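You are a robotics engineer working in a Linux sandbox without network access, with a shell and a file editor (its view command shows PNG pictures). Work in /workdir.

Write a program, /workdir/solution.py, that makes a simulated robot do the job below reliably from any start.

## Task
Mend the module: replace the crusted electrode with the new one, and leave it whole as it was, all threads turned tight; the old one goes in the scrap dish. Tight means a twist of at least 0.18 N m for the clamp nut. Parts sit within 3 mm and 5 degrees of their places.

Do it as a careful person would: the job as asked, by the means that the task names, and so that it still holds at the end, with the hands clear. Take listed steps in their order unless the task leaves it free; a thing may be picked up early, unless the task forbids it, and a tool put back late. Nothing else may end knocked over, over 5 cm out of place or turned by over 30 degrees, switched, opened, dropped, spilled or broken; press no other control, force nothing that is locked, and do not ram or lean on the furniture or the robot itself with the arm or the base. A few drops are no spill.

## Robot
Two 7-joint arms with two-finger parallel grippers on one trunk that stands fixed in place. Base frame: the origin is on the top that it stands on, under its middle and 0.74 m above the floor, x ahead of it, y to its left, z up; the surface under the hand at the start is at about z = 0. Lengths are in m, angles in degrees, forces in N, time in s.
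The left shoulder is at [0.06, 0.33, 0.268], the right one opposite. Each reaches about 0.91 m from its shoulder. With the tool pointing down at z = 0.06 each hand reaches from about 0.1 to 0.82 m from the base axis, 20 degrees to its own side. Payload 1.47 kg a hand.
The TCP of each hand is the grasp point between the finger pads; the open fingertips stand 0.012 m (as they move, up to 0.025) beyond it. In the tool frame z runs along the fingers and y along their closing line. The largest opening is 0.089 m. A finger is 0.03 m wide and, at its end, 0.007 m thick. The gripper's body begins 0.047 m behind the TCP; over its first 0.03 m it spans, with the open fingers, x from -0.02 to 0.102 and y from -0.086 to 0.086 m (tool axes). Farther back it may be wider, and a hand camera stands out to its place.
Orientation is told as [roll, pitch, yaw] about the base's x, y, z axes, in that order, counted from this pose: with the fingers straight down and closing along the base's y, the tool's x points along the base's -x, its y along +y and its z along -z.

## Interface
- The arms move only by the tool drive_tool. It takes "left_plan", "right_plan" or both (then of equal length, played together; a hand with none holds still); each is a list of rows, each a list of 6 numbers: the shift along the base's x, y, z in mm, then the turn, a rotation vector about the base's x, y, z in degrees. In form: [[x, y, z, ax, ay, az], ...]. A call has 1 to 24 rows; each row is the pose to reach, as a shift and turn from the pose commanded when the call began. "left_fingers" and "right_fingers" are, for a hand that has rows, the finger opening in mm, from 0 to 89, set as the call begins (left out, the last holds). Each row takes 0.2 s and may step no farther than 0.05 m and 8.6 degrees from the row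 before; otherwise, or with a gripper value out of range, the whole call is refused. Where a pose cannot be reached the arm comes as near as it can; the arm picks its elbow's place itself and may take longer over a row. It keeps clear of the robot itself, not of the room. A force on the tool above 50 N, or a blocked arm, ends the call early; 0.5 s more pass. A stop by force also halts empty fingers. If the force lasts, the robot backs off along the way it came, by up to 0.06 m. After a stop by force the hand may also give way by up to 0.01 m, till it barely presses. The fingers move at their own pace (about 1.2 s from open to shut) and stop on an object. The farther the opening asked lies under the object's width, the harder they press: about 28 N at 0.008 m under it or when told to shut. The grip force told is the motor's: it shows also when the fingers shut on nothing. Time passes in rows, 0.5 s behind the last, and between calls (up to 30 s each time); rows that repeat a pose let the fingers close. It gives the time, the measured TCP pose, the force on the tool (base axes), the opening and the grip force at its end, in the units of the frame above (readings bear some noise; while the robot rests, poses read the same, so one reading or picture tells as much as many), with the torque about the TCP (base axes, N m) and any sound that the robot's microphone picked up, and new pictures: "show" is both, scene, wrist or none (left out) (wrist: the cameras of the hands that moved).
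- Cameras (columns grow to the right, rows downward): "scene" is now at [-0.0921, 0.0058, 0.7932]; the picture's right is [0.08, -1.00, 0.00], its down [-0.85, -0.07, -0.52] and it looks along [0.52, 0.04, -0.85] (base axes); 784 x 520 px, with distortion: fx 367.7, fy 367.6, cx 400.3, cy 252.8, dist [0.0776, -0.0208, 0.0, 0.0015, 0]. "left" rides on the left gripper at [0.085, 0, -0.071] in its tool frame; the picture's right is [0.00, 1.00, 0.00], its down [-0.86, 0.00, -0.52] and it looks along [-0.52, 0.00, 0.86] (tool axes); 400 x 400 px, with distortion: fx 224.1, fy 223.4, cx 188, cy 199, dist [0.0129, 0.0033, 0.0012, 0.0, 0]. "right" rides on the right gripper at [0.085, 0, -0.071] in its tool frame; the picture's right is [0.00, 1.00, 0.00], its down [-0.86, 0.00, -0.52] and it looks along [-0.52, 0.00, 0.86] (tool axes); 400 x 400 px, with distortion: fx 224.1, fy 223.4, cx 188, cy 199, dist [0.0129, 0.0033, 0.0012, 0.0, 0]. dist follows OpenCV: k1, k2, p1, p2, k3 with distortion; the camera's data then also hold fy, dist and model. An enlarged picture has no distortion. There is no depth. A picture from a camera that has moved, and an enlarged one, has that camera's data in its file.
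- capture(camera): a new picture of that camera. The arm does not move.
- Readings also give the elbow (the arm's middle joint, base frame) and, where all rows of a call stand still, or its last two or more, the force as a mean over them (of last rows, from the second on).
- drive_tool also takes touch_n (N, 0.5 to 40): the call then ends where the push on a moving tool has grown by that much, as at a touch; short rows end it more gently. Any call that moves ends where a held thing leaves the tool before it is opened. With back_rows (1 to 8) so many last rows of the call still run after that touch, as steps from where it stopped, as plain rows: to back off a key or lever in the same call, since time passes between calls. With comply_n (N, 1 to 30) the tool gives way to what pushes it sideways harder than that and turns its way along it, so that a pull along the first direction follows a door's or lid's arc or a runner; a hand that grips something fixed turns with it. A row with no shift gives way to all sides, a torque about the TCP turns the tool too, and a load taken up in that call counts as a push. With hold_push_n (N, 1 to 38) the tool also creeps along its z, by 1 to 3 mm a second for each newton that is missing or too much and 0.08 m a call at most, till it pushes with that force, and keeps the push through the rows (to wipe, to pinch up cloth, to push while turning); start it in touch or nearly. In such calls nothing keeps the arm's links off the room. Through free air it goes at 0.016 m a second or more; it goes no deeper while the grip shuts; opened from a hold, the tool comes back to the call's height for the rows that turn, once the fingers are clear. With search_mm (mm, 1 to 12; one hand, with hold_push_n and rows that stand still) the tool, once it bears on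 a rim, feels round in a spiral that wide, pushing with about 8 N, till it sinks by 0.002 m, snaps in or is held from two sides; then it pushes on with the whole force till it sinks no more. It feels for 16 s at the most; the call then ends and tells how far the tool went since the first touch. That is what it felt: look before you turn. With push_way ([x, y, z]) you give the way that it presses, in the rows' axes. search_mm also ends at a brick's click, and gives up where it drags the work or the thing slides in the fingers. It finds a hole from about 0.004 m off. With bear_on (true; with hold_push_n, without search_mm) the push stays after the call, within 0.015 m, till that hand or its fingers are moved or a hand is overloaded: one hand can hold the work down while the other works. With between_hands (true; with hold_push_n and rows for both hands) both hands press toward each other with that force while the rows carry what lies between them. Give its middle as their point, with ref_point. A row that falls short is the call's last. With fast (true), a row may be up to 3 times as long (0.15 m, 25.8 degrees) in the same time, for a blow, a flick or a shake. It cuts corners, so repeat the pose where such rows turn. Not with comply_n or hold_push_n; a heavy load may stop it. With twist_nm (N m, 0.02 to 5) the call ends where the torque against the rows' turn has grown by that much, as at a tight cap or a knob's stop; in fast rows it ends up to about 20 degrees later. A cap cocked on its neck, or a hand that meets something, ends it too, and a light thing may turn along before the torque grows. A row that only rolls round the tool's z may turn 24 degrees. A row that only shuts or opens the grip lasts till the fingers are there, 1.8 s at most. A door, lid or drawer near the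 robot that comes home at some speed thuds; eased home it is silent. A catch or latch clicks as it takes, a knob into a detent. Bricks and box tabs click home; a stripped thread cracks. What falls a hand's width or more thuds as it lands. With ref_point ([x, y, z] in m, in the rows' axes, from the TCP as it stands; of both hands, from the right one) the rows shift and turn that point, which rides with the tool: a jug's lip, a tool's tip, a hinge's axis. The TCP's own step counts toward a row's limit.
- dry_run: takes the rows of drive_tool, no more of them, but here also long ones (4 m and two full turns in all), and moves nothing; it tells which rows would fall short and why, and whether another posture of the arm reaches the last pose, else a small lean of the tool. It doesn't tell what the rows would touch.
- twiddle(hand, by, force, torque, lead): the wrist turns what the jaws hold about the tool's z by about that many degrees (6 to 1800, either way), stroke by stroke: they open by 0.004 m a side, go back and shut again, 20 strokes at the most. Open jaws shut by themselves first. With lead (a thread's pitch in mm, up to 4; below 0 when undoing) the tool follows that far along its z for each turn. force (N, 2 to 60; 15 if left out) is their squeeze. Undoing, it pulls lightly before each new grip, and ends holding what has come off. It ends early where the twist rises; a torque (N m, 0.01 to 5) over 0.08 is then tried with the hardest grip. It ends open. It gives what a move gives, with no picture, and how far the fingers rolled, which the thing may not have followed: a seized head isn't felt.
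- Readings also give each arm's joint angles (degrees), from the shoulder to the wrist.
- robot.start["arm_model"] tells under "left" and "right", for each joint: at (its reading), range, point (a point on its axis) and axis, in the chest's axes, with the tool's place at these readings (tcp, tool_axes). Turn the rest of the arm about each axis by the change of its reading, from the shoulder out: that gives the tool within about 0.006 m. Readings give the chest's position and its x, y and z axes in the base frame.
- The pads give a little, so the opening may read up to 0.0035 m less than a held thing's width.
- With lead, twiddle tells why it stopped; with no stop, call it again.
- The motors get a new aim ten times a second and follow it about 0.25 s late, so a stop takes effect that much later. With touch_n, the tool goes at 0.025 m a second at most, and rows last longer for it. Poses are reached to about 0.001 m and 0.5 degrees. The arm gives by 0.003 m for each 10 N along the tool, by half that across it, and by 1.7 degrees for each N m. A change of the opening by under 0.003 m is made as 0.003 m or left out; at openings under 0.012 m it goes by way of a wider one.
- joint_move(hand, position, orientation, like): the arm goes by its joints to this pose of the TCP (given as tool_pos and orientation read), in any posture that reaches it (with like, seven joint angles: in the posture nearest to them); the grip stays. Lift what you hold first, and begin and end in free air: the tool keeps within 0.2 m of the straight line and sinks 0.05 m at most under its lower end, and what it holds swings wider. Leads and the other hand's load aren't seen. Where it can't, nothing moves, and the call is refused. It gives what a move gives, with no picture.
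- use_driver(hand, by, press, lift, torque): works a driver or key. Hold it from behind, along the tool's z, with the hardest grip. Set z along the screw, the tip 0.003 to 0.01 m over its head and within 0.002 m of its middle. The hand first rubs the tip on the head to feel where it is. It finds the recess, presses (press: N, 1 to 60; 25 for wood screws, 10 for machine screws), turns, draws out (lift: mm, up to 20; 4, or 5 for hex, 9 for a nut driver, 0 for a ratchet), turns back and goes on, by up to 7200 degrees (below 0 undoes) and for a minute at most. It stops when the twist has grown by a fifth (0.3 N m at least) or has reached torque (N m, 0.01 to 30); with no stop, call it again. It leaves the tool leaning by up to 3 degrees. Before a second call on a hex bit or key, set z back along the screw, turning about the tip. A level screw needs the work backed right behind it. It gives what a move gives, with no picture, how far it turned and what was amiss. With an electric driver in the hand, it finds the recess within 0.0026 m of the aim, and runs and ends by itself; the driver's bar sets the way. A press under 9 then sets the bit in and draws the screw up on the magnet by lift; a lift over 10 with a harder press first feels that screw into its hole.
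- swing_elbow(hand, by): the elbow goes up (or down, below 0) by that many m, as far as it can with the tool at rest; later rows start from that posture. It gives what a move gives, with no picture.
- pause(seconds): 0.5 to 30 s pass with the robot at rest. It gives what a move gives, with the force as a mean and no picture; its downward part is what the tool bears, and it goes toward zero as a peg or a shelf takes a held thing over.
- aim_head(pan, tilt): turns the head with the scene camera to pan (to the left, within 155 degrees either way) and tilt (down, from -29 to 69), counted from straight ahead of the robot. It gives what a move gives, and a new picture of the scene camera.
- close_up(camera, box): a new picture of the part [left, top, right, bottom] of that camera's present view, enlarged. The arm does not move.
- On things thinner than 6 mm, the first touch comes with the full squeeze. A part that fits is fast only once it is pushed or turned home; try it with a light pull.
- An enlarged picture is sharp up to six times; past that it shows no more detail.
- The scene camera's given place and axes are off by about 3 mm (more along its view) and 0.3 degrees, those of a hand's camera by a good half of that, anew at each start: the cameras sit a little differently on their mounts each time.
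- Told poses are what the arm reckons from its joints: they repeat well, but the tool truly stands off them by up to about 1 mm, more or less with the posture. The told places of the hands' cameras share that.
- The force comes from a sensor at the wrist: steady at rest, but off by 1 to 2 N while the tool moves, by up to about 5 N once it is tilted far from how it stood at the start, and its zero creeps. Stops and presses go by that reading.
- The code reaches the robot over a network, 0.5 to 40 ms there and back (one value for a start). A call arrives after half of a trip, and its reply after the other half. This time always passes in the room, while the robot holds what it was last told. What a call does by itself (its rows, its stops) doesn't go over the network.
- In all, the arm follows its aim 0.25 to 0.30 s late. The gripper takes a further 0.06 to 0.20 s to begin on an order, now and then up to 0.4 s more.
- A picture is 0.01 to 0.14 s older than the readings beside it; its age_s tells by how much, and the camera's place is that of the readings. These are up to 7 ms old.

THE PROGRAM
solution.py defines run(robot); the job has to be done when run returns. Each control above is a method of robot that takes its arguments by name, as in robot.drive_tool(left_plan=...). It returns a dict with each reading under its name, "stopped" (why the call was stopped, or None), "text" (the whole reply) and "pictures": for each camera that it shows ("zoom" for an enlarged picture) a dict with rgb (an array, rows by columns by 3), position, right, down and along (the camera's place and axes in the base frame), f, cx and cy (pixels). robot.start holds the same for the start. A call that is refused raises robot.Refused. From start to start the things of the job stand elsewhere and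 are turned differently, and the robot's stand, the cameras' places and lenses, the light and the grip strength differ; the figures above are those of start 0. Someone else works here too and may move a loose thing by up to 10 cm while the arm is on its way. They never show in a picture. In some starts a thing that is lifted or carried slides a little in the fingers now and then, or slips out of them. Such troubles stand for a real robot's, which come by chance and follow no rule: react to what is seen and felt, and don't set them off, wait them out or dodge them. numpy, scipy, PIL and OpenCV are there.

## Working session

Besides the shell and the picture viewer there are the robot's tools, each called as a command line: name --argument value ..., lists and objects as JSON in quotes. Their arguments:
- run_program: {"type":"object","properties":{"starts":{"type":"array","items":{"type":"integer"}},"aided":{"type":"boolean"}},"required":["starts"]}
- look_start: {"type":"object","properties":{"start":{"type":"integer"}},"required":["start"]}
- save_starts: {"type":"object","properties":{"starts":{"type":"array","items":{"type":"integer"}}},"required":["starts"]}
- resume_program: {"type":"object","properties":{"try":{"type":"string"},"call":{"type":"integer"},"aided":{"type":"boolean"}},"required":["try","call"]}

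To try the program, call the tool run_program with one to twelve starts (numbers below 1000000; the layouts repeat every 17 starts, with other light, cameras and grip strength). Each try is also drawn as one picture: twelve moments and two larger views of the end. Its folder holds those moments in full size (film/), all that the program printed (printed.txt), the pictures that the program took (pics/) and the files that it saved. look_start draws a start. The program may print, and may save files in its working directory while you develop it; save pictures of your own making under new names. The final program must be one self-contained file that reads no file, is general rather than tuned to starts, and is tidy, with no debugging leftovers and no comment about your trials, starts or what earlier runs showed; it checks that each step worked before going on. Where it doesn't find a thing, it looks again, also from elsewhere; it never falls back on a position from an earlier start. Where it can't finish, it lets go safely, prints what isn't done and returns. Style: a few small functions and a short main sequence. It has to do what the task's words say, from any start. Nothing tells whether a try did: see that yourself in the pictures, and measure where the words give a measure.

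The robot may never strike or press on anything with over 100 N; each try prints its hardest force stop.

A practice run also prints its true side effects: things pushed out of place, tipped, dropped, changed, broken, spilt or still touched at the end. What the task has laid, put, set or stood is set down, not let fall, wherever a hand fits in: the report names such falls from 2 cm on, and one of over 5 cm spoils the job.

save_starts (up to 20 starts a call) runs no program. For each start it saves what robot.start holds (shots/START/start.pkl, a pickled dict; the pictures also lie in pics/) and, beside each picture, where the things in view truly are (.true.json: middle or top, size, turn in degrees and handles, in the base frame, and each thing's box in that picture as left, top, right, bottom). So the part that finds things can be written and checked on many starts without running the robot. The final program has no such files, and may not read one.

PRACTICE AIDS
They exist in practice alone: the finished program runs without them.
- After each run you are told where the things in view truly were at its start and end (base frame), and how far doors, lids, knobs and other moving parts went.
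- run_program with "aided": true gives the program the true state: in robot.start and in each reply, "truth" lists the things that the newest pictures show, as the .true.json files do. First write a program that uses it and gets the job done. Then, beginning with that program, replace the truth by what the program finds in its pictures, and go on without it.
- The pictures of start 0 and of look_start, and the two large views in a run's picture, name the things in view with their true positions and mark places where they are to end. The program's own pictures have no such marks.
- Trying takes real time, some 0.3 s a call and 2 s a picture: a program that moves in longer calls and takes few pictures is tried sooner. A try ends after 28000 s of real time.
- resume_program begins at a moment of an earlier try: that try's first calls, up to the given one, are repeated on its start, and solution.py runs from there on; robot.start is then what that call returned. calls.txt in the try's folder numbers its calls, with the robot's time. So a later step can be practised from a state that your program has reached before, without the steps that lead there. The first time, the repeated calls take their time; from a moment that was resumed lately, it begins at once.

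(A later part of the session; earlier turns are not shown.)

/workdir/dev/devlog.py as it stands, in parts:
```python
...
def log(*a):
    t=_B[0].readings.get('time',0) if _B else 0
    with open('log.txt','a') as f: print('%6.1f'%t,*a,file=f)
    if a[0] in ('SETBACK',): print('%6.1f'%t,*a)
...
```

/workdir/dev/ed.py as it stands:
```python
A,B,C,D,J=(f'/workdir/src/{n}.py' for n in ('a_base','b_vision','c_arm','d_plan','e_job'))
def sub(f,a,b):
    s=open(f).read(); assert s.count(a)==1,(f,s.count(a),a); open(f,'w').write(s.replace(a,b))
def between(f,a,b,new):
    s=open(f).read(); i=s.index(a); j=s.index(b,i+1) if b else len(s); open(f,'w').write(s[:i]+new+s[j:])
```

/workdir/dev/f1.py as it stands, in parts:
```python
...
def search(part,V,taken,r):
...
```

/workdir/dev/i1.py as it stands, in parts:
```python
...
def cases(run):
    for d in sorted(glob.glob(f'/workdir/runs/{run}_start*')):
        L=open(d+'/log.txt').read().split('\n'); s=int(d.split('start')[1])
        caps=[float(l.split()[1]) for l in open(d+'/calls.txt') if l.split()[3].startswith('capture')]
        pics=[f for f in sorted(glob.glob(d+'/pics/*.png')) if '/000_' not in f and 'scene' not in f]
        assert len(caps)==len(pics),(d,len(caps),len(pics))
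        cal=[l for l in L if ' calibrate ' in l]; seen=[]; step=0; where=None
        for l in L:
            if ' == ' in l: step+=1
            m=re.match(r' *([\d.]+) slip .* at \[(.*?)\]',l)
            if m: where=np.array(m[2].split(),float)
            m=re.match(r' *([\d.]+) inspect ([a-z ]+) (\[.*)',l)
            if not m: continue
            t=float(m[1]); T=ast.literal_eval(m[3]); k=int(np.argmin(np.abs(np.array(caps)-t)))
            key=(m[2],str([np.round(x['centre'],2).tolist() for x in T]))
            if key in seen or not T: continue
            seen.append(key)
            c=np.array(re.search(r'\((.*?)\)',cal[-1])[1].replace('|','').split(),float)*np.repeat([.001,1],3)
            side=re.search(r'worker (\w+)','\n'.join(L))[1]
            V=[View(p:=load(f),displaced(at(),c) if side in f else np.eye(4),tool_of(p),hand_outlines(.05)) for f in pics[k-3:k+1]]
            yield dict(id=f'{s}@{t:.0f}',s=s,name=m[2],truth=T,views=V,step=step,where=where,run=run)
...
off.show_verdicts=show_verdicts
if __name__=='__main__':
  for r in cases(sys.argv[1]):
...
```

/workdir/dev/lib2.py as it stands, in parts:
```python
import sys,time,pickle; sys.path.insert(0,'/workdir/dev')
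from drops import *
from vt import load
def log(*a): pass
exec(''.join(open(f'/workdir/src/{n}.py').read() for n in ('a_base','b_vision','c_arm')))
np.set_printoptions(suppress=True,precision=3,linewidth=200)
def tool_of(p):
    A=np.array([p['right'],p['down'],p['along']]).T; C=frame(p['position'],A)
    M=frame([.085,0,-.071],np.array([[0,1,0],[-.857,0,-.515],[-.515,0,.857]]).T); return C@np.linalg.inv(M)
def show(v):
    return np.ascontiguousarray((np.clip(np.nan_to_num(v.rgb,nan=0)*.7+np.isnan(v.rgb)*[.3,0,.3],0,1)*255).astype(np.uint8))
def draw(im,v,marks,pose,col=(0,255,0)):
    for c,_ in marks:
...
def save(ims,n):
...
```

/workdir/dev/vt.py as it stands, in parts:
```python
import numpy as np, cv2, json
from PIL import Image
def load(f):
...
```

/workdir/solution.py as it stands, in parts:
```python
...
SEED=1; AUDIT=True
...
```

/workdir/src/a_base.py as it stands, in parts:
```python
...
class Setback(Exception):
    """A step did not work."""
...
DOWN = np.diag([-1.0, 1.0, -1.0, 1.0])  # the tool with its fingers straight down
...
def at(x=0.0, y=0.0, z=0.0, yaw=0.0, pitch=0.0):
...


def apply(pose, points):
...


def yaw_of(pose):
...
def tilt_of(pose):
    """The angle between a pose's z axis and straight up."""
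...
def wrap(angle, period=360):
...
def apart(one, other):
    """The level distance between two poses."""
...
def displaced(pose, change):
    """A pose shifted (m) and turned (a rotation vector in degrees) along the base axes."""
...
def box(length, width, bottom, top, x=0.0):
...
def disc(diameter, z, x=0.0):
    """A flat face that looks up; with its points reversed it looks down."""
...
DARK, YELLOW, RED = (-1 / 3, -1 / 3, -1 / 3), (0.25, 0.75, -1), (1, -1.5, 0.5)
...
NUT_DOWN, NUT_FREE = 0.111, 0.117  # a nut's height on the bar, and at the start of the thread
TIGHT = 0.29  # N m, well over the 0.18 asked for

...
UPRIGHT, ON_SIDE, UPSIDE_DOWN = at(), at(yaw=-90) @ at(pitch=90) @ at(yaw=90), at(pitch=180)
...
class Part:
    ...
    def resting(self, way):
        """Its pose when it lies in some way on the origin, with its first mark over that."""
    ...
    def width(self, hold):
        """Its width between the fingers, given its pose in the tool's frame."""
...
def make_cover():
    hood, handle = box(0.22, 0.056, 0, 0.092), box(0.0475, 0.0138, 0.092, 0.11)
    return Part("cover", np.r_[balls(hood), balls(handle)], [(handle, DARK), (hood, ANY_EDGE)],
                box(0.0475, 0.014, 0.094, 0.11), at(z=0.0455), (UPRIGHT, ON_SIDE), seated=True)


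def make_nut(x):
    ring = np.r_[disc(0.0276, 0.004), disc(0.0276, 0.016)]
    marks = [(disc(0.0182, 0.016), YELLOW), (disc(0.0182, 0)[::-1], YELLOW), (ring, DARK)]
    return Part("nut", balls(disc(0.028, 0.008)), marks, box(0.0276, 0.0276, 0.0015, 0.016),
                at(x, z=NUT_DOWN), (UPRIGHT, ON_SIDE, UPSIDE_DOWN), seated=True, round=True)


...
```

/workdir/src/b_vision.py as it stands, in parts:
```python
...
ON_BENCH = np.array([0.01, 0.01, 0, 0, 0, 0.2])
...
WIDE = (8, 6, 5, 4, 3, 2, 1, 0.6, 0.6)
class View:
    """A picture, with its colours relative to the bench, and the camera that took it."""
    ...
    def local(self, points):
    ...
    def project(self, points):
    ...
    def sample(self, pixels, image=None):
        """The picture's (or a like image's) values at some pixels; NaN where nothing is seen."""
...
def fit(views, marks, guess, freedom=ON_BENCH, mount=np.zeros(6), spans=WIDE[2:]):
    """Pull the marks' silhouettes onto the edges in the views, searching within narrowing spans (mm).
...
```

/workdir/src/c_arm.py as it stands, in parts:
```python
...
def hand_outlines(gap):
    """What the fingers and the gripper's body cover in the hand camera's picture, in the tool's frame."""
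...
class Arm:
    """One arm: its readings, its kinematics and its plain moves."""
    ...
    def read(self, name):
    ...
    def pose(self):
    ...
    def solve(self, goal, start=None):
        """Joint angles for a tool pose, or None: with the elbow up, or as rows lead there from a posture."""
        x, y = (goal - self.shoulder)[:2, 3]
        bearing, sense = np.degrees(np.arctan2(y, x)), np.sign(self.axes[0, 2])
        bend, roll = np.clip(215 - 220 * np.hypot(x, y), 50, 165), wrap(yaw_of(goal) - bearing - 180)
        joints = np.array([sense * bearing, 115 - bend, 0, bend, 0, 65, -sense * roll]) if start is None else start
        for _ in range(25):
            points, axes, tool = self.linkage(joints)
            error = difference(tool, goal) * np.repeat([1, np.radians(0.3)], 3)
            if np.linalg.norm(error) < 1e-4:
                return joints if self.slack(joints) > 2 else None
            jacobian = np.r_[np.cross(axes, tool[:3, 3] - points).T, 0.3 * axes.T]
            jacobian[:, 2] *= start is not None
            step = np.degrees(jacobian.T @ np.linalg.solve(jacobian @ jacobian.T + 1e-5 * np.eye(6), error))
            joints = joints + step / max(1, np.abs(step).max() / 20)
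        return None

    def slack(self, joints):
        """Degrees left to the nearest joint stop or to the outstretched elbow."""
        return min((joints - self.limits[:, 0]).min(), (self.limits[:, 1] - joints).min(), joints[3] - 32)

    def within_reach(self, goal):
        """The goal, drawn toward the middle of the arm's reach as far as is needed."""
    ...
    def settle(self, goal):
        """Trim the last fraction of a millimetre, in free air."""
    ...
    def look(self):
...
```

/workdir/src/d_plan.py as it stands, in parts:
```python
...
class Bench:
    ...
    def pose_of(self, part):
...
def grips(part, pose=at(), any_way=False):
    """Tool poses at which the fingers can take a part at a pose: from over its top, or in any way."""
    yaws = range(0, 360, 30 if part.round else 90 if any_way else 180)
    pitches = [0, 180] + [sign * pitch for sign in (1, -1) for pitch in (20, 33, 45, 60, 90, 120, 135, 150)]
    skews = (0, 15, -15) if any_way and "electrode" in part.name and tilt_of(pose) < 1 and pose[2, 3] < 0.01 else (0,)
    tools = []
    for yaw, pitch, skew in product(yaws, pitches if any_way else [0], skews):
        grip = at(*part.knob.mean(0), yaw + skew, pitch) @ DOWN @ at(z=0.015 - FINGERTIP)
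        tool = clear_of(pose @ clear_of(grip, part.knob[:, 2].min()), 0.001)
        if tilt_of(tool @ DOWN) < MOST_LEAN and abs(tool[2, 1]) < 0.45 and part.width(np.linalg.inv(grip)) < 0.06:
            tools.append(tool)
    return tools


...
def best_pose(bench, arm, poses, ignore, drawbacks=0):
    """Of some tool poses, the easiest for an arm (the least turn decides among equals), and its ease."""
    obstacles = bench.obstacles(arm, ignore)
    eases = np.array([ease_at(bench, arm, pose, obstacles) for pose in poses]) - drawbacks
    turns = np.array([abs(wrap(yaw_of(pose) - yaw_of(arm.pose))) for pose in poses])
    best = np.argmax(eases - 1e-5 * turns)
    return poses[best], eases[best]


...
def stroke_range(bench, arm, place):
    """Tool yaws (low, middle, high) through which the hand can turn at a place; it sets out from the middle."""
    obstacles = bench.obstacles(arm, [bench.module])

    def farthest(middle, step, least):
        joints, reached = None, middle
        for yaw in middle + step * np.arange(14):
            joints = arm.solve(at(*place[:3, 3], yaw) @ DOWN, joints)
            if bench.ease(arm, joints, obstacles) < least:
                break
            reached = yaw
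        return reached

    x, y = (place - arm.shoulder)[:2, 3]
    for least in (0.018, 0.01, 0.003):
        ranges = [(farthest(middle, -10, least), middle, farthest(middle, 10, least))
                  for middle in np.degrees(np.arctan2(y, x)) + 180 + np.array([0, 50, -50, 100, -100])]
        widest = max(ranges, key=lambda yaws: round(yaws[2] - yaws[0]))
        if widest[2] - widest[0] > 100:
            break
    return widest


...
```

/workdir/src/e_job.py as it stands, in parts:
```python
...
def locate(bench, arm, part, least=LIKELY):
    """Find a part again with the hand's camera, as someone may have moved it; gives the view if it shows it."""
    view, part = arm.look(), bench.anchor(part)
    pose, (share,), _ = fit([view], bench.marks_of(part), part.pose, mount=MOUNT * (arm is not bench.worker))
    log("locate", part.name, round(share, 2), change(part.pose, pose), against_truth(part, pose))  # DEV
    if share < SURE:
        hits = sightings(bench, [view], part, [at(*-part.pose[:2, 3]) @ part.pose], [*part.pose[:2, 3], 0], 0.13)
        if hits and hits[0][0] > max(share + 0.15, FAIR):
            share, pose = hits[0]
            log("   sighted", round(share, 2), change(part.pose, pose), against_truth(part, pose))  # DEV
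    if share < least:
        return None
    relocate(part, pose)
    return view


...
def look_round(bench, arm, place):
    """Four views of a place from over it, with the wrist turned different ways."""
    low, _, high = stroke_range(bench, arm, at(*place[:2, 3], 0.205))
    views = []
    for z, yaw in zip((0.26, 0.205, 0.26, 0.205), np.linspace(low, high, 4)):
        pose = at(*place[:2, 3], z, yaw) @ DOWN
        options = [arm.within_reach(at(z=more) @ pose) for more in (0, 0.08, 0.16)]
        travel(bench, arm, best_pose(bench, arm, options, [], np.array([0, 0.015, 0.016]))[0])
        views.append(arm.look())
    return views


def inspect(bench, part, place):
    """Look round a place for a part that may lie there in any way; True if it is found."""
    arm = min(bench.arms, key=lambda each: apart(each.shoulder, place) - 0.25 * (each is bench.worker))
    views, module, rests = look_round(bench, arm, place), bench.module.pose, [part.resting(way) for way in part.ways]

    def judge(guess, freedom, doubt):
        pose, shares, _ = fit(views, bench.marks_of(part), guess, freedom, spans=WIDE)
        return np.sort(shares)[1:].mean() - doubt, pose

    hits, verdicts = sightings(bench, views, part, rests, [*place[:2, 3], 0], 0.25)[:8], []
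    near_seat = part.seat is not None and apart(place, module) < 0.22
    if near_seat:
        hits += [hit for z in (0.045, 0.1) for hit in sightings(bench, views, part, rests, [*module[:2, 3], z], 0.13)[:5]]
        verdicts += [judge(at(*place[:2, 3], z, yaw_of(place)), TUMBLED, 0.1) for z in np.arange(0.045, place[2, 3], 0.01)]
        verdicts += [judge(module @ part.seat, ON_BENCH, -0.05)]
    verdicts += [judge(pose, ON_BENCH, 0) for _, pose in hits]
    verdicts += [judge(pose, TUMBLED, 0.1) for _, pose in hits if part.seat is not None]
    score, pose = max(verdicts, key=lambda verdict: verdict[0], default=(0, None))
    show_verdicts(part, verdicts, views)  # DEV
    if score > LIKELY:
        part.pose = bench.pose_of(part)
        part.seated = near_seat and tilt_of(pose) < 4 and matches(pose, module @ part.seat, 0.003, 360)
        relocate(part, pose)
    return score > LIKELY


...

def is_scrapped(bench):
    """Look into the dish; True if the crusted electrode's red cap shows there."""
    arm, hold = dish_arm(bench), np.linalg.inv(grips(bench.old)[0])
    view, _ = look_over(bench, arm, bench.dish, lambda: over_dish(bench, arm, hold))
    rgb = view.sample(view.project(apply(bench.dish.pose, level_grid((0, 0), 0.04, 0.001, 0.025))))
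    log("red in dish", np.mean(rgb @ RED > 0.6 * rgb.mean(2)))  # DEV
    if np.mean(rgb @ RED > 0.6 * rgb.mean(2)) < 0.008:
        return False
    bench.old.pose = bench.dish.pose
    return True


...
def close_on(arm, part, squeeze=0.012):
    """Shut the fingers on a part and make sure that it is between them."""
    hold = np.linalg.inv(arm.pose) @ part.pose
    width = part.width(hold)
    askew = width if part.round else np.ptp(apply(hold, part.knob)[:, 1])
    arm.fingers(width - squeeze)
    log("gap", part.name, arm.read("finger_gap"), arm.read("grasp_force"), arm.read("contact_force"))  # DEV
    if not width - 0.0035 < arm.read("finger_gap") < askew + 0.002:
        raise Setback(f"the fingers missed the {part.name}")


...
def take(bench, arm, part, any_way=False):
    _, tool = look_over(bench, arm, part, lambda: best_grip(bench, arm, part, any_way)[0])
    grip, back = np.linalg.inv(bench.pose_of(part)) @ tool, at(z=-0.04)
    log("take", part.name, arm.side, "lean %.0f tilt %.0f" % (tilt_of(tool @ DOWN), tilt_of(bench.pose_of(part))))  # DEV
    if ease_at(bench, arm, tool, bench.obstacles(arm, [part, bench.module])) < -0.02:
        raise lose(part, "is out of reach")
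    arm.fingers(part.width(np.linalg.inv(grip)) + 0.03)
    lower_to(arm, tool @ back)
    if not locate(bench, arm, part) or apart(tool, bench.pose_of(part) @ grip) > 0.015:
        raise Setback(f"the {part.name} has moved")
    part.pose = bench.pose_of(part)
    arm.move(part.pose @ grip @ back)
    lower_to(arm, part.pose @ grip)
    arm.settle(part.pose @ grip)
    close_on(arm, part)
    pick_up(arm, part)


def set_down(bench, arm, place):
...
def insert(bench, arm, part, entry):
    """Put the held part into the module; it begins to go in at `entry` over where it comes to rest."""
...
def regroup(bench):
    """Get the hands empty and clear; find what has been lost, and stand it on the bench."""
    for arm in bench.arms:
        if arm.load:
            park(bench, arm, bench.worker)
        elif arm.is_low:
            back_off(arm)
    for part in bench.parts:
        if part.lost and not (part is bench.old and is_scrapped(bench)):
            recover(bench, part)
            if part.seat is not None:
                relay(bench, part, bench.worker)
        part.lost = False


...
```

View /tmp/m.png

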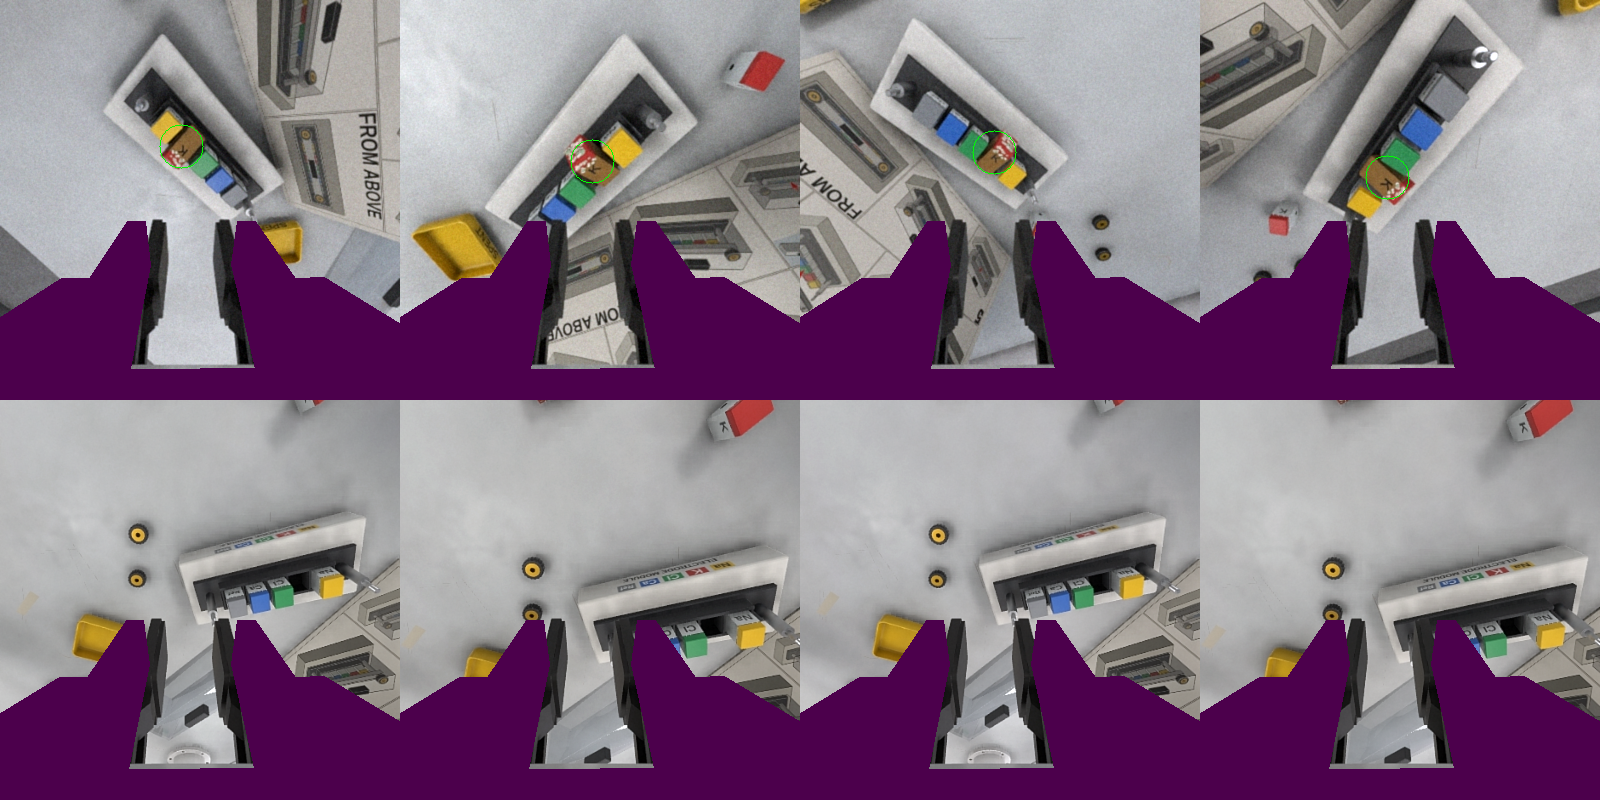

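```bash
cd /workdir && cat > /tmp/v.py <<'E'
import sys; sys.path.insert(0,'/workdir/dev')
from i1 import *
for r in cases('029'):
    if r['name']=='nut':
        n=make_nut(0)
        for t in r['truth']:
            if t['tilt'] in (0,180) and t['centre'][2]<.1:
                out=[]
                for w in (UPRIGHT,UPSIDE_DOWN):
                    for fr in (ON_BENCH,ON_BENCH+[0,0,.003,0,0,0]):
                        g=at(*t['centre'][:2],t['centre'][2]-.008)@n.resting(w); p,sh,_=fit(r['views'],n.marks,g,fr,spans=WIDE); out.append('%.2f(%.1f)'%(np.sort(sh)[1:].mean(),1000*(p-g)[2,3]))
                print(r['id'],t,out)
E
python3 /tmp/v.py
```

```text
563@191 {'centre': [0.373, 0.224, 0.008], 'yaw': 178.0, 'tilt': 0} ['0.83(-0.0)', '0.90(-2.4)', '0.66(-0.0)', '0.68(-0.9)']
566@733 {'centre': [0.598, 0.294, 0.008], 'yaw': 147.0, 'tilt': 180} ['0.39(-0.0)', '0.39(-1.4)', '0.39(-0.0)', '0.41(-2.4)']
566@817 {'centre': [0.598, 0.294, 0.008], 'yaw': 147.0, 'tilt': 180} ['0.39(-0.0)', '0.38(-1.3)', '0.38(-0.0)', '0.43(-2.6)']
566@924 {'centre': [0.598, 0.294, 0.008], 'yaw': 147.0, 'tilt': 180} ['0.39(-0.0)', '0.38(-1.7)', '0.41(-0.0)', '0.44(-2.2)']
567@607 {'centre': [0.3, 0.011, 0.008], 'yaw': 86.0, 'tilt': 0} ['0.05(-0.0)', '0.05(-0.0)', '0.05(0.0)', '0.05(0.3)']
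567@607 {'centre': [0.524, 0.201, 0.008], 'yaw': 51.0, 'tilt': 0} ['0.84(-0.0)', '0.89(-1.3)', '0.86(-0.0)', '0.84(-0.1)']
567@705 {'centre': [0.3, 0.011, 0.008], 'yaw': 86.0, 'tilt': 0} ['0.27(-0.0)', '0.28(-1.3)', '0.20(-0.0)', '0.20(-1.0)']
567@705 {'centre': [0.592, 0.215, 0.008], 'yaw': -21.0, 'tilt': 180} ['0.81(-0.0)', '0.85(-2.7)', '0.89(-0.0)', '0.94(-1.9)']
567@771 {'centre': [0.3, 0.011, 0.008], 'yaw': 86.0, 'tilt': 0} ['0.33(-0.0)', '0.33(-2.0)', '0.24(-0.0)', '0.24(-1.3)']
567@771 {'centre': [0.579, 0.281, 0.008], 'yaw': 166.0, 'tilt': 0} ['0.85(-0.0)', '0.89(-1.2)', '0.86(-0.0)', '0.87(-0.0)']
568@327 {'centre': [0.712, 0.163, 0.008], 'yaw': -12.0, 'tilt': 0} ['0.90(-0.0)', '0.92(-1.2)', '0.77(0.0)', '0.77(0.1)']
568@327 {'centre': [0.581, -0.07, 0.008], 'yaw': 0.0, 'tilt': 0} ['0.77(-0.0)', '0.82(-1.6)', '0.68(-0.0)', '0.70(-0.5)']
576@314 {'centre': [0.301, 0.15, 0.008], 'yaw': 129.0, 'tilt': 0} ['0.84(-0.0)', '0.98(-3.1)', '0.82(-0.0)', '0.87(-1.8)']
576@314 {'centre': [0.457, 0.164, 0.053], 'yaw': 115.0, 'tilt': 0} ['0.79(-0.0)', '0.87(-2.2)', '0.88(-0.0)', '0.87(-1.1)']
```

```bash
cd /workdir && cat > dev/n1.py <<'E'
from i1 import *
def holds(run,name):
    for d in sorted(glob.glob(f'/workdir/runs/{run}_start*')):
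        L=open(d+'/log.txt').read().split('\n')
        caps=[float(l.split()[1]) for l in open(d+'/calls.txt') if l.split()[3].startswith('capture')]
        pics=[f for f in sorted(glob.glob(d+'/pics/*.png')) if '/000_' not in f and 'scene' not in f]
        cal=[l for l in L if ' calibrate ' in l]; c=np.array(re.search(r'\((.*?)\)',cal[-1])[1].replace('|','').split(),float)*np.repeat([.001,1],3); side=re.search(r'worker (\w+)','\n'.join(L))[1]
        for i,l in enumerate(L):
            if f' hold {name}' in l and ' gap ' in L[i-1]:
                t=float(l.split()[0]); f=pics[int(np.argmin(np.abs(np.array(caps)-t)))]
                tk=[x for x in L[max(0,i-9):i] if ' take ' in x and '==' not in x]
                yield d[-3:],t,View(p:=load(f),displaced(at(),c) if side in f else np.eye(4),tool_of(p),hand_outlines(.0276)),tk[-1].split(None,3)[-1] if tk else 'stud'
if __name__=='__main__':
    n=make_nut(0); F=at(z=.016)@UPSIDE_DOWN; ims=[]
    for run in sys.argv[1:]:
      for s,t,v,tk in holds(run,'nut'):
        if tk=='stud' or 'tilt 8' in tk or 'tilt 9' in tk: continue
        P=v.tool@np.linalg.inv(grips(n)[0]); P=at(*P[:2,3],0); out=[]
        if 'lean 0' not in tk: P=at(*apply(v.tool,[0,0,.018])[:2],0)
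        for g in (P,P@F):
            p,sh,_=fit([v],n.marks,g,ON_BENCH,spans=WIDE[1:]); out.append(sh[0])
        print(s,t,tk,np.round(out,2),'<<<' if out[1]>out[0]-.1 else '')
E
python3 dev/n1.py 028 029 | awk '{printf "%s | ", $0} NR%2==0{print ""}' | sed 's/left //g; s/right //g; s/lean 0 tilt 0//g'
```

```text
530 547.9  [0.61 0.7 ] <<< | 530 704.4  [0.65 0.67] <<< | 
531 597.7  [0.69 0.67] <<< | 531 758.2  [0.64 0.71] <<< | 
534 500.2  [0.66 0.66] <<< | 534 648.2  [0.68 0.66] <<< | 
536 661.6  [0.65 0.64] <<< | 536 813.9  [0.69 0.65] <<< | 
537 584.0  [0.66 0.67] <<< | 537 735.8  [0.66 0.66] <<< | 
538 534.7  [0.68 0.64] <<< | 538 700.6  [0.67 0.65] <<< | 
540 565.2  [0.67 0.71] <<< | 540 726.1  [0.64 0.65] <<< | 
541 551.3 lean 20 tilt 0 [0.68 0.7 ] <<< | 541 585.0  [0.61 0.66] <<< | 
541 738.5  [0.66 0.69] <<< | 543 616.7  [0.64 0.65] <<< | 
543 764.9  [0.64 0.71] <<< | 548 581.7  [0.68 0.65] <<< | 
548 745.8  [0.65 0.69] <<< | 553 567.1  [0.67 0.65] <<< | 
553 720.1  [0.69 0.66] <<< | 554 590.3  [0.69 0.67] <<< | 
554 752.9  [0.68 0.64] <<< | 561 565.0  [0.67 0.63] <<< | 
561 734.0  [0.66 0.69] <<< | 563 225.8  [0.7  0.65] <<< | 
563 553.6  [0.69 0.68] <<< | 563 694.4  [0.67 0.64] <<< | 
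566 1170.7 lean 19 tilt 79 [0.19 0.14] <<< | 567 583.2  [0.65 0.7 ] <<< | 
567 636.2 lean 30 tilt 180 [0.74 0.7 ] <<< | 567 731.4 lean 30 tilt 180 [0.17 0.62] <<< | 
567 791.7 lean 30 tilt 180 [0.83 0.69]  | 567 867.9 lean 3 tilt 3 [0.62 0.65] <<< | 
567 1023.9  [0.7  0.65] <<< | 568 360.9  [0.66 0.67] <<< | 
569 582.3  [0.66 0.67] <<< | 569 734.8  [0.66 0.66] <<< | 
570 624.8  [0.65 0.71] <<< | 570 771.2  [0.64 0.69] <<< | 
```

```bash
cd /workdir && cat > /tmp/v.py <<'E'
import sys; sys.path.insert(0,'/workdir/dev')
from n1 import *
n=make_nut(0); ims=[]; R=[]
for run in ('027','028','029'):
  for s,t,v,tk in holds(run,'nut'):
    if 'tilt 8' in tk or 'tilt 9' in tk or 'tilt 7' in tk: continue
    P=v.tool@np.linalg.inv(grips(n)[0]); P=at(*P[:2,3],P[2,3] if tk=='stud' else 0)
    if 'lean 0' not in tk and tk!='stud': P=at(*apply(v.tool,[0,0,.018])[:2],0)
    p,sh,_=fit([v],n.marks[:1],P,ON_BENCH,spans=WIDE[1:])
    rim=apply(p,disc(.0235,.016)); far=rim[np.argsort(v.local(rim)[:,2])[-5:]]
    g=np.median(v.sample(v.project(far)[None]).mean(-1))
    if tk!='stud': R.append(round(float(g),2))
    if s=='567' and 600<t<900 or (g>.4 and tk!='stud'):
        print(s,t,tk,sh.round(2),round(g,2)); im=show(v); draw(im,v,n.marks[:1],p)
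        for q in v.project(far): cv2.circle(im,q.astype(int),1,(255,0,0),-1)
        c0=v.project(apply(p,[[0,0,.01]]))[0].astype(int); ims.append(cv2.resize(im[c0[1]-50:c0[1]+50,c0[0]-50:c0[0]+50],(250,250)))
print(sorted(R)); save(ims,4)
E
python3 /tmp/v.py
```

```text
530 547.9 right lean 0 tilt 0 [1.] 0.42
531 597.7 left lean 0 tilt 0 [1.] 0.43
531 758.2 left lean 0 tilt 0 [1.] 0.81
534 500.2 left lean 0 tilt 0 [1.] 0.4
536 813.9 left lean 0 tilt 0 [1.] 0.46
537 584.0 left lean 0 tilt 0 [1.] 0.89
537 735.8 left lean 0 tilt 0 [1.] 0.48
538 534.7 left lean 0 tilt 0 [1.] 0.41
538 700.6 left lean 0 tilt 0 [1.] 0.56
541 738.5 left lean 0 tilt 0 [1.] 0.57
543 616.7 right lean 0 tilt 0 [1.] 0.56
543 764.9 right lean 0 tilt 0 [1.] 0.44
548 581.7 left lean 0 tilt 0 [1.] 0.52
548 745.8 left lean 0 tilt 0 [1.] 0.59
553 567.1 left lean 0 tilt 0 [1.] 0.42
554 590.3 left lean 0 tilt 0 [1.] 0.74
554 752.9 left lean 0 tilt 0 [1.] 0.56
561 734.0 left lean 0 tilt 0 [1.] 0.57
563 225.8 left lean 0 tilt 0 [1.] 0.43
567 636.2 left lean 30 tilt 180 [1.] 0.65
567 731.4 left lean 30 tilt 180 [0.83] 0.52
567 791.7 left lean 30 tilt 180 [1.] 1.28
567 867.9 left lean 3 tilt 3 [1.] 0.42
568 360.9 left lean 0 tilt 0 [1.] 0.48
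569 582.3 left lean 0 tilt 0 [1.] 0.58
569 734.8 left lean 0 tilt 0 [1.] 0.45
[0.16, 0.2, 0.23, 0.25, 0.27, 0.3, 0.31, 0.34, 0.35, 0.36, 0.37, 0.38, 0.39, 0.39, 0.4, 0.4, 0.41, 0.42, 0.42, 0.42, 0.43, 0.43, 0.44, 0.45, 0.46, 0.48, 0.48, 0.52, 0.52, 0.56, 0.56, 0.56, 0.57, 0.57, 0.58, 0.59, 0.65, 0.74, 0.81, 0.89, 1.28]
```

View /tmp/m.png

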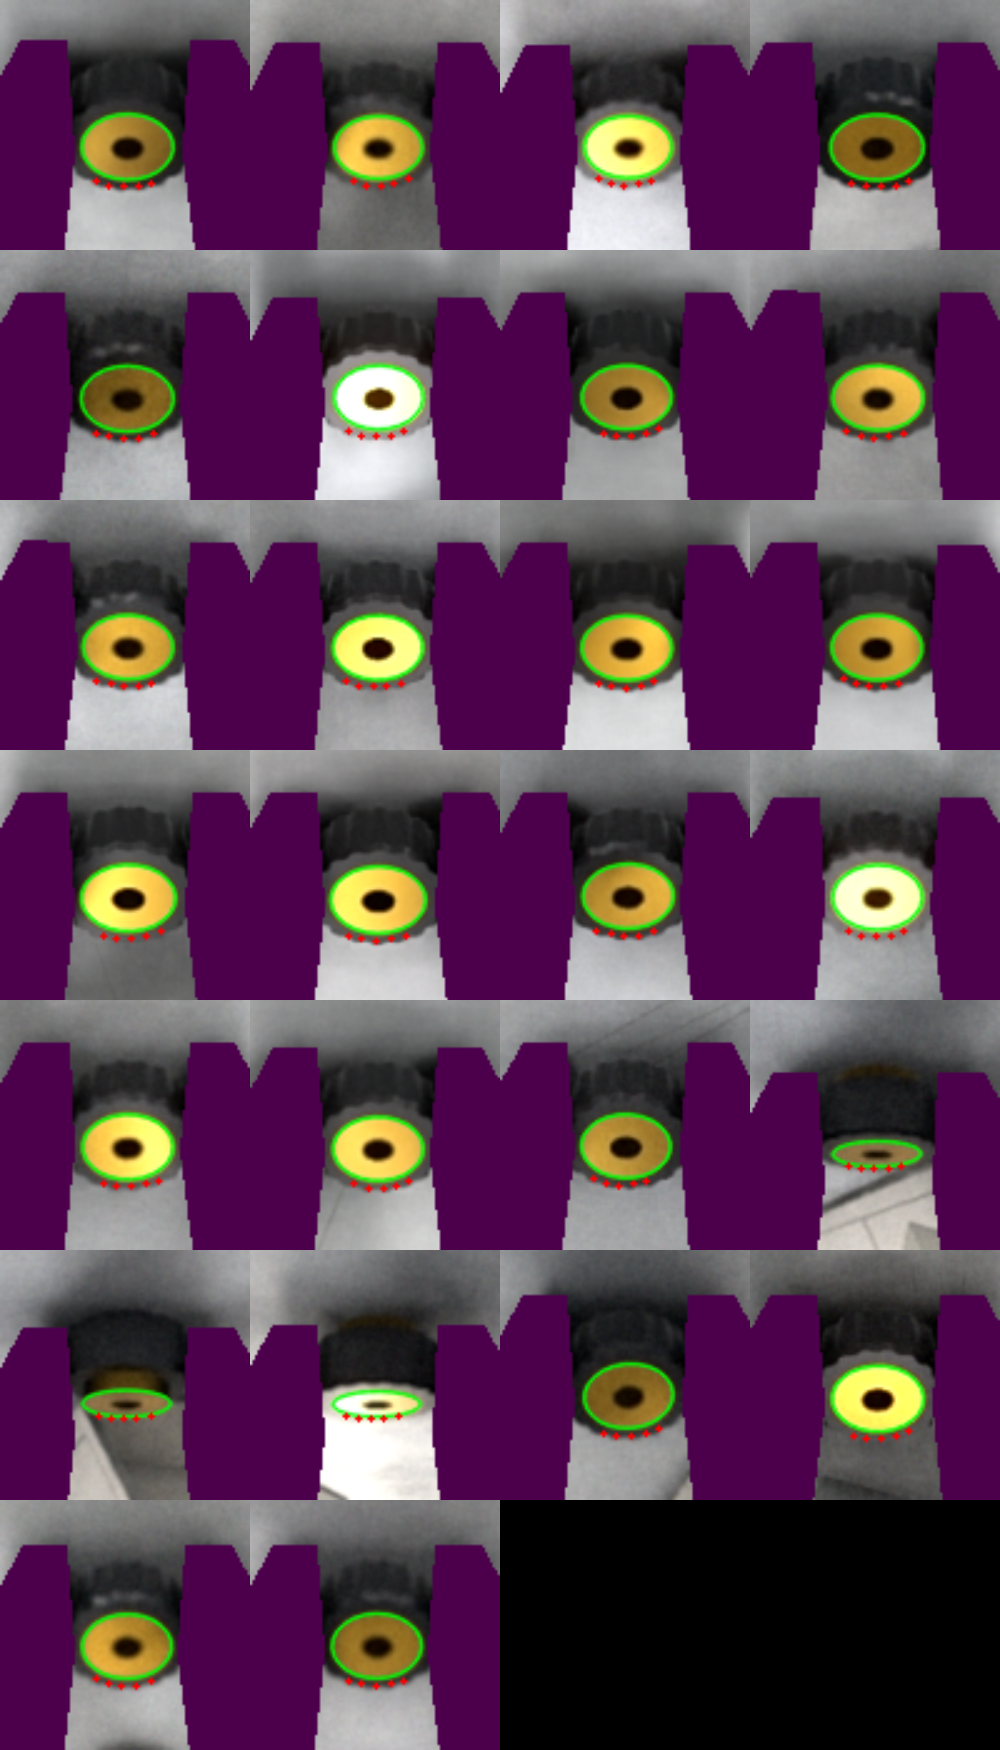

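```bash
cd /workdir && cat > /tmp/e.py <<'E'
import sys; sys.path.insert(0,'dev')
from ed import *
sub(A,'box(0.0475, 0.014, 0.094, 0.11), at(z=0.0455)','box(0.05, 0.014, 0.094, 0.11), at(z=0.0455)')
sub(A,'at(x, z=NUT_DOWN), (UPRIGHT, ON_SIDE, UPSIDE_DOWN), seated','at(x, z=NUT_DOWN), (UPRIGHT, ON_SIDE), seated')
sub(A,'TIGHT = 0.29 ','TIGHT = 0.33 ')
sub(C,'''    def slack(self, joints):''','''    def easy_yaw(self, place):
        """The tool's yaw at a place with the wrist in the middle of its range."""
        x, y = (place - self.shoulder)[:2, 3]
        return np.degrees(np.arctan2(y, x)) + 180

    def slack(self, joints):''')
sub(C,'''        x, y = (goal - self.shoulder)[:2, 3]
        bearing, sense = np.degrees(np.arctan2(y, x)), np.sign(self.axes[0, 2])
        bend, roll = np.clip(215 - 220 * np.hypot(x, y), 50, 165), wrap(yaw_of(goal) - bearing - 180)
''','''        bearing, sense = self.easy_yaw(goal) - 180, np.sign(self.axes[0, 2])
        bend, roll = np.clip(215 - 220 * apart(goal, self.shoulder), 50, 165), wrap(yaw_of(goal) - bearing - 180)
''')
sub(D,'''    x, y = (place - arm.shoulder)[:2, 3]
    for least''','''    for least''')
sub(D,'''                  for middle in np.degrees(np.arctan2(y, x)) + 180 + np.array''','''                  for middle in arm.easy_yaw(place) + np.array''')
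sub(D,'''any_way and "electrode" in part.name and tilt_of(pose) < 1 and pose[2, 3] < 0.01 else''','''any_way and "electrode" in part.name and pose[2, 3] < 0.02 else''')
sub(D,'''for pose in poses]) - drawbacks
''','''for pose in poses])
    eases = np.minimum(eases, 3 * eases) - drawbacks
''')
sub(J,'''    low, _, high = stroke_range(bench, arm, at(*place[:2, 3], 0.205))
    views = []
''','''    place, views = arm.within_reach(at(*place[:2, 3], 0.22, arm.easy_yaw(place)) @ DOWN), []
    low, _, high = stroke_range(bench, arm, at(*place[:2, 3], 0.205))
''')
sub(J,'''apart(each.shoulder, place) - 0.25 * (each is bench.worker))''','''max(apart(each.shoulder, place), 0.6) - 0.03 * (each is bench.worker))''')
sub(J,'''        return np.sort(shares)[1:].mean() - doubt, pose
''','''        afloat = apply(pose, part.corners)[:, 2].min() > 0.006 and not is_over_module(bench, pose)
        return np.sort(shares)[1:].mean() - doubt - afloat, pose
''')
sub(J,'''def inspect(bench, part, place):''','''def is_over_module(bench, pose):
    return (np.abs((np.linalg.inv(bench.module.pose) @ pose)[:2, 3]) < [0.135, 0.07]).all()


def inspect(bench, part, place):''')
sub(J,'''            if part.seat is not None:
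                relay''','''            if part.seat is not None and is_over_module(bench, bench.pose_of(part)):
                relay''')
sub(J,'''    if share < least:
        return None
''','''    if share < (least if tilt_of(part.pose) < 5 else 0.25):
        return None
''')
sub(J,'''        raise Setback(f"the fingers missed the {part.name}")''','''        part.lost = not part.seated
        raise Setback(f"the fingers missed the {part.name}")''')
sub(J,'''part.width(np.linalg.inv(grip)) + 0.03)''','''part.width(np.linalg.inv(grip)) + (0.02 if any_way else 0.03))''')
sub(J,'''    arm.settle(part.pose @ grip)
''','''    arm.settle(part.pose @ grip)
    if part.round and tilt_of(part.pose) < 5 and shows_collar(arm.look(), part):
        part.pose = part.pose @ at(z=0.016) @ UPSIDE_DOWN
        raise Setback("the nut is upside down")
''')
sub(J,'''def is_scrapped(bench):''','''def shows_collar(view, nut):
    """A nut's collar belongs underneath; on top it shows as a brass wall under the brass face."""
    wall = apply(fit([view], nut.marks[:1], nut.pose)[0], disc(0.0182, 0.0125))
    rgb = view.sample(view.project(wall[np.argsort(view.local(wall)[:, 2])[None, :3]]))
    log("collar", np.median(rgb @ YELLOW / (rgb.mean(2) + 0.1)).round(2))  # DEV
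    return np.median(rgb @ YELLOW / (rgb.mean(2) + 0.1)) > 0.25


def is_scrapped(bench):''')
E
python3 /tmp/e.py && cat > /tmp/v.py <<'E'
import sys; sys.path.insert(0,'/workdir/dev')
from n1 import *
n=make_nut(0); R=[]
off.log=lambda *a: R.append(float(a[1]))
for run in ('027','028','029'):
  for s,t,v,tk in holds(run,'nut'):
    if 'tilt 8' in tk or 'tilt 9' in tk or 'tilt 7' in tk or tk=='stud': continue
    P=v.tool@np.linalg.inv(grips(n)[0]); P=at(*P[:2,3],0)
    if 'lean 0' not in tk: P=at(*apply(v.tool,[0,0,.018])[:2],0)
    n.pose=P; shows_collar(v,n)
    if 'lean 0' not in tk: print(s,t,tk,R[-1])
print(np.sort(R).round(2))
E
python3 /tmp/v.py; cat dev/build.py
```

```text
541 551.3 left lean 20 tilt 0 -0.02
567 636.2 left lean 30 tilt 180 -0.04
567 731.4 left lean 30 tilt 180 0.57
567 791.7 left lean 30 tilt 180 -0.0
567 867.9 left lean 3 tilt 3 -0.04
[-0.05 -0.04 -0.04 -0.03 -0.03 -0.02 -0.02 -0.02 -0.02 -0.02 -0.02 -0.02 -0.01 -0.01 -0.01 -0.01 -0.01 -0.    0.   -0.   -0.    0.   -0.    0.    0.   -0.    0.   -0.   -0.    0.    0.01  0.01  0.01
  0.01  0.01  0.01  0.02  0.02  0.02  0.03  0.57]
import sys,re
src='\n\n'.join(open(f'/workdir/src/{n}.py').read().strip('\n')+'\n' for n in ('a_base','b_vision','c_arm','d_plan','e_job'))
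if 'final' in sys.argv: src=''.join(l for l in src.splitlines(True) if not l.rstrip().endswith('# DEV'))
else: src+='\n'+open('/workdir/dev/devlog.py').read()
if 'stage' in sys.argv: src+=f"\nSEED={sys.argv[2]}; AUDIT={'audit' in sys.argv}\n"+open('/workdir/dev/stage.py').read()
open('/workdir/solution.py','w').write(src); compile(src,'s','exec'); print(len(src.splitlines()),'lines')
```

```bash
cd /workdir && cat > dev/stage.py <<'E'

# ---- practice only: staged drops soon after a lift begins, and a staged upside-down nut
_S=dict(rng=None,due=None,left=4,cool=0,flipped=False)
_pick,_drive,_take_off=pick_up,Arm.drive,take_off
def pick_up(arm,part):
    if _S['rng'] is None: _S['rng']=np.random.default_rng(int(abs(arm.robot.start['pictures']['scene']['position'][0])*1e7)+SEED)
    r=_S['rng']; p={'nut':.5 if part.seated else .15,'cover':.25,'bar':.25}.get(part.name,.55)
    _S['due']=r.uniform(.012,.04) if _S['left'] and r.random()<p and not _S['cool'] else None
    _S['cool']=max(0,_S['cool']-1); _pick(arm,part)
def drive(self,rows,**o):
    rows=np.reshape(rows,(-1,6))
    if self.load and _S['due'] is not None and not o:
        run=np.cumsum(np.linalg.norm(np.diff(rows[:,:3],axis=0,prepend=0),axis=1))
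        if run[-1]<_S['due']: _S['due']-=run[-1]
        else:
            k=int(np.argmax(run>=_S['due']))+1; _S['due']=None; _S['left']-=1; _S['cool']=1
            _drive(self,rows[:k]); g=self.read('finger_gap'); part,self.load=self.load,None; part.pose,part.lost=self.pose@self.hold,True
            _drive(self,rows[k:k+2]-rows[k-1] if k<len(rows) else np.zeros(6),**{self.side+'_fingers':1000*g+6})
            log('slip',part.name,'at',part.pose[:3,3].round(3),'staged'); raise Setback(f'staged drop of the {part.name}')
    return _drive(self,rows,**o)
Arm.drive=drive
def take_off(bench,part):
    _take_off(bench,part)
    if AUDIT and part.round and not _S['flipped'] and _S['rng'].random()<.2 and tilt_of(part.pose)<5:
        _S['flipped']=True; log('SETBACK','staged flip'); part.pose=part.pose@at(z=.016)@UPSIDE_DOWN
E
python3 dev/build.py stage 1 audit && timeout 560 python3 dev/s2.py 0 10 13 2>&1 | tail -12 | cut -c1-200
```

```text
1596 lines
 0 left  0.035 0.031 cov:26/143 nut:23/138 nut:17/137 bar:31/141 cru:37/118 | new:35/136 bar:31/141 nut:23/137 nut:17/138 cov:26/149 5s
10 left  0.028 0.020 cov:34/143 nut:26/138 nut:35/138 bar:50/141 cru:40/118 | new[l lean 60]:41/236 new:34/118 bar:50/141 nut:26/138 nut:24/138 cov:34/149(seat 0.009) 5s
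13 left  0.031 0.029 cov:40/143 nut:37/138 nut:24/138 bar:43/141 cru:39/141 | new[l lean 33]:63/128 new:43/118 bar:43/141 nut:37/138 nut:24/137 cov:40/149 7s
```

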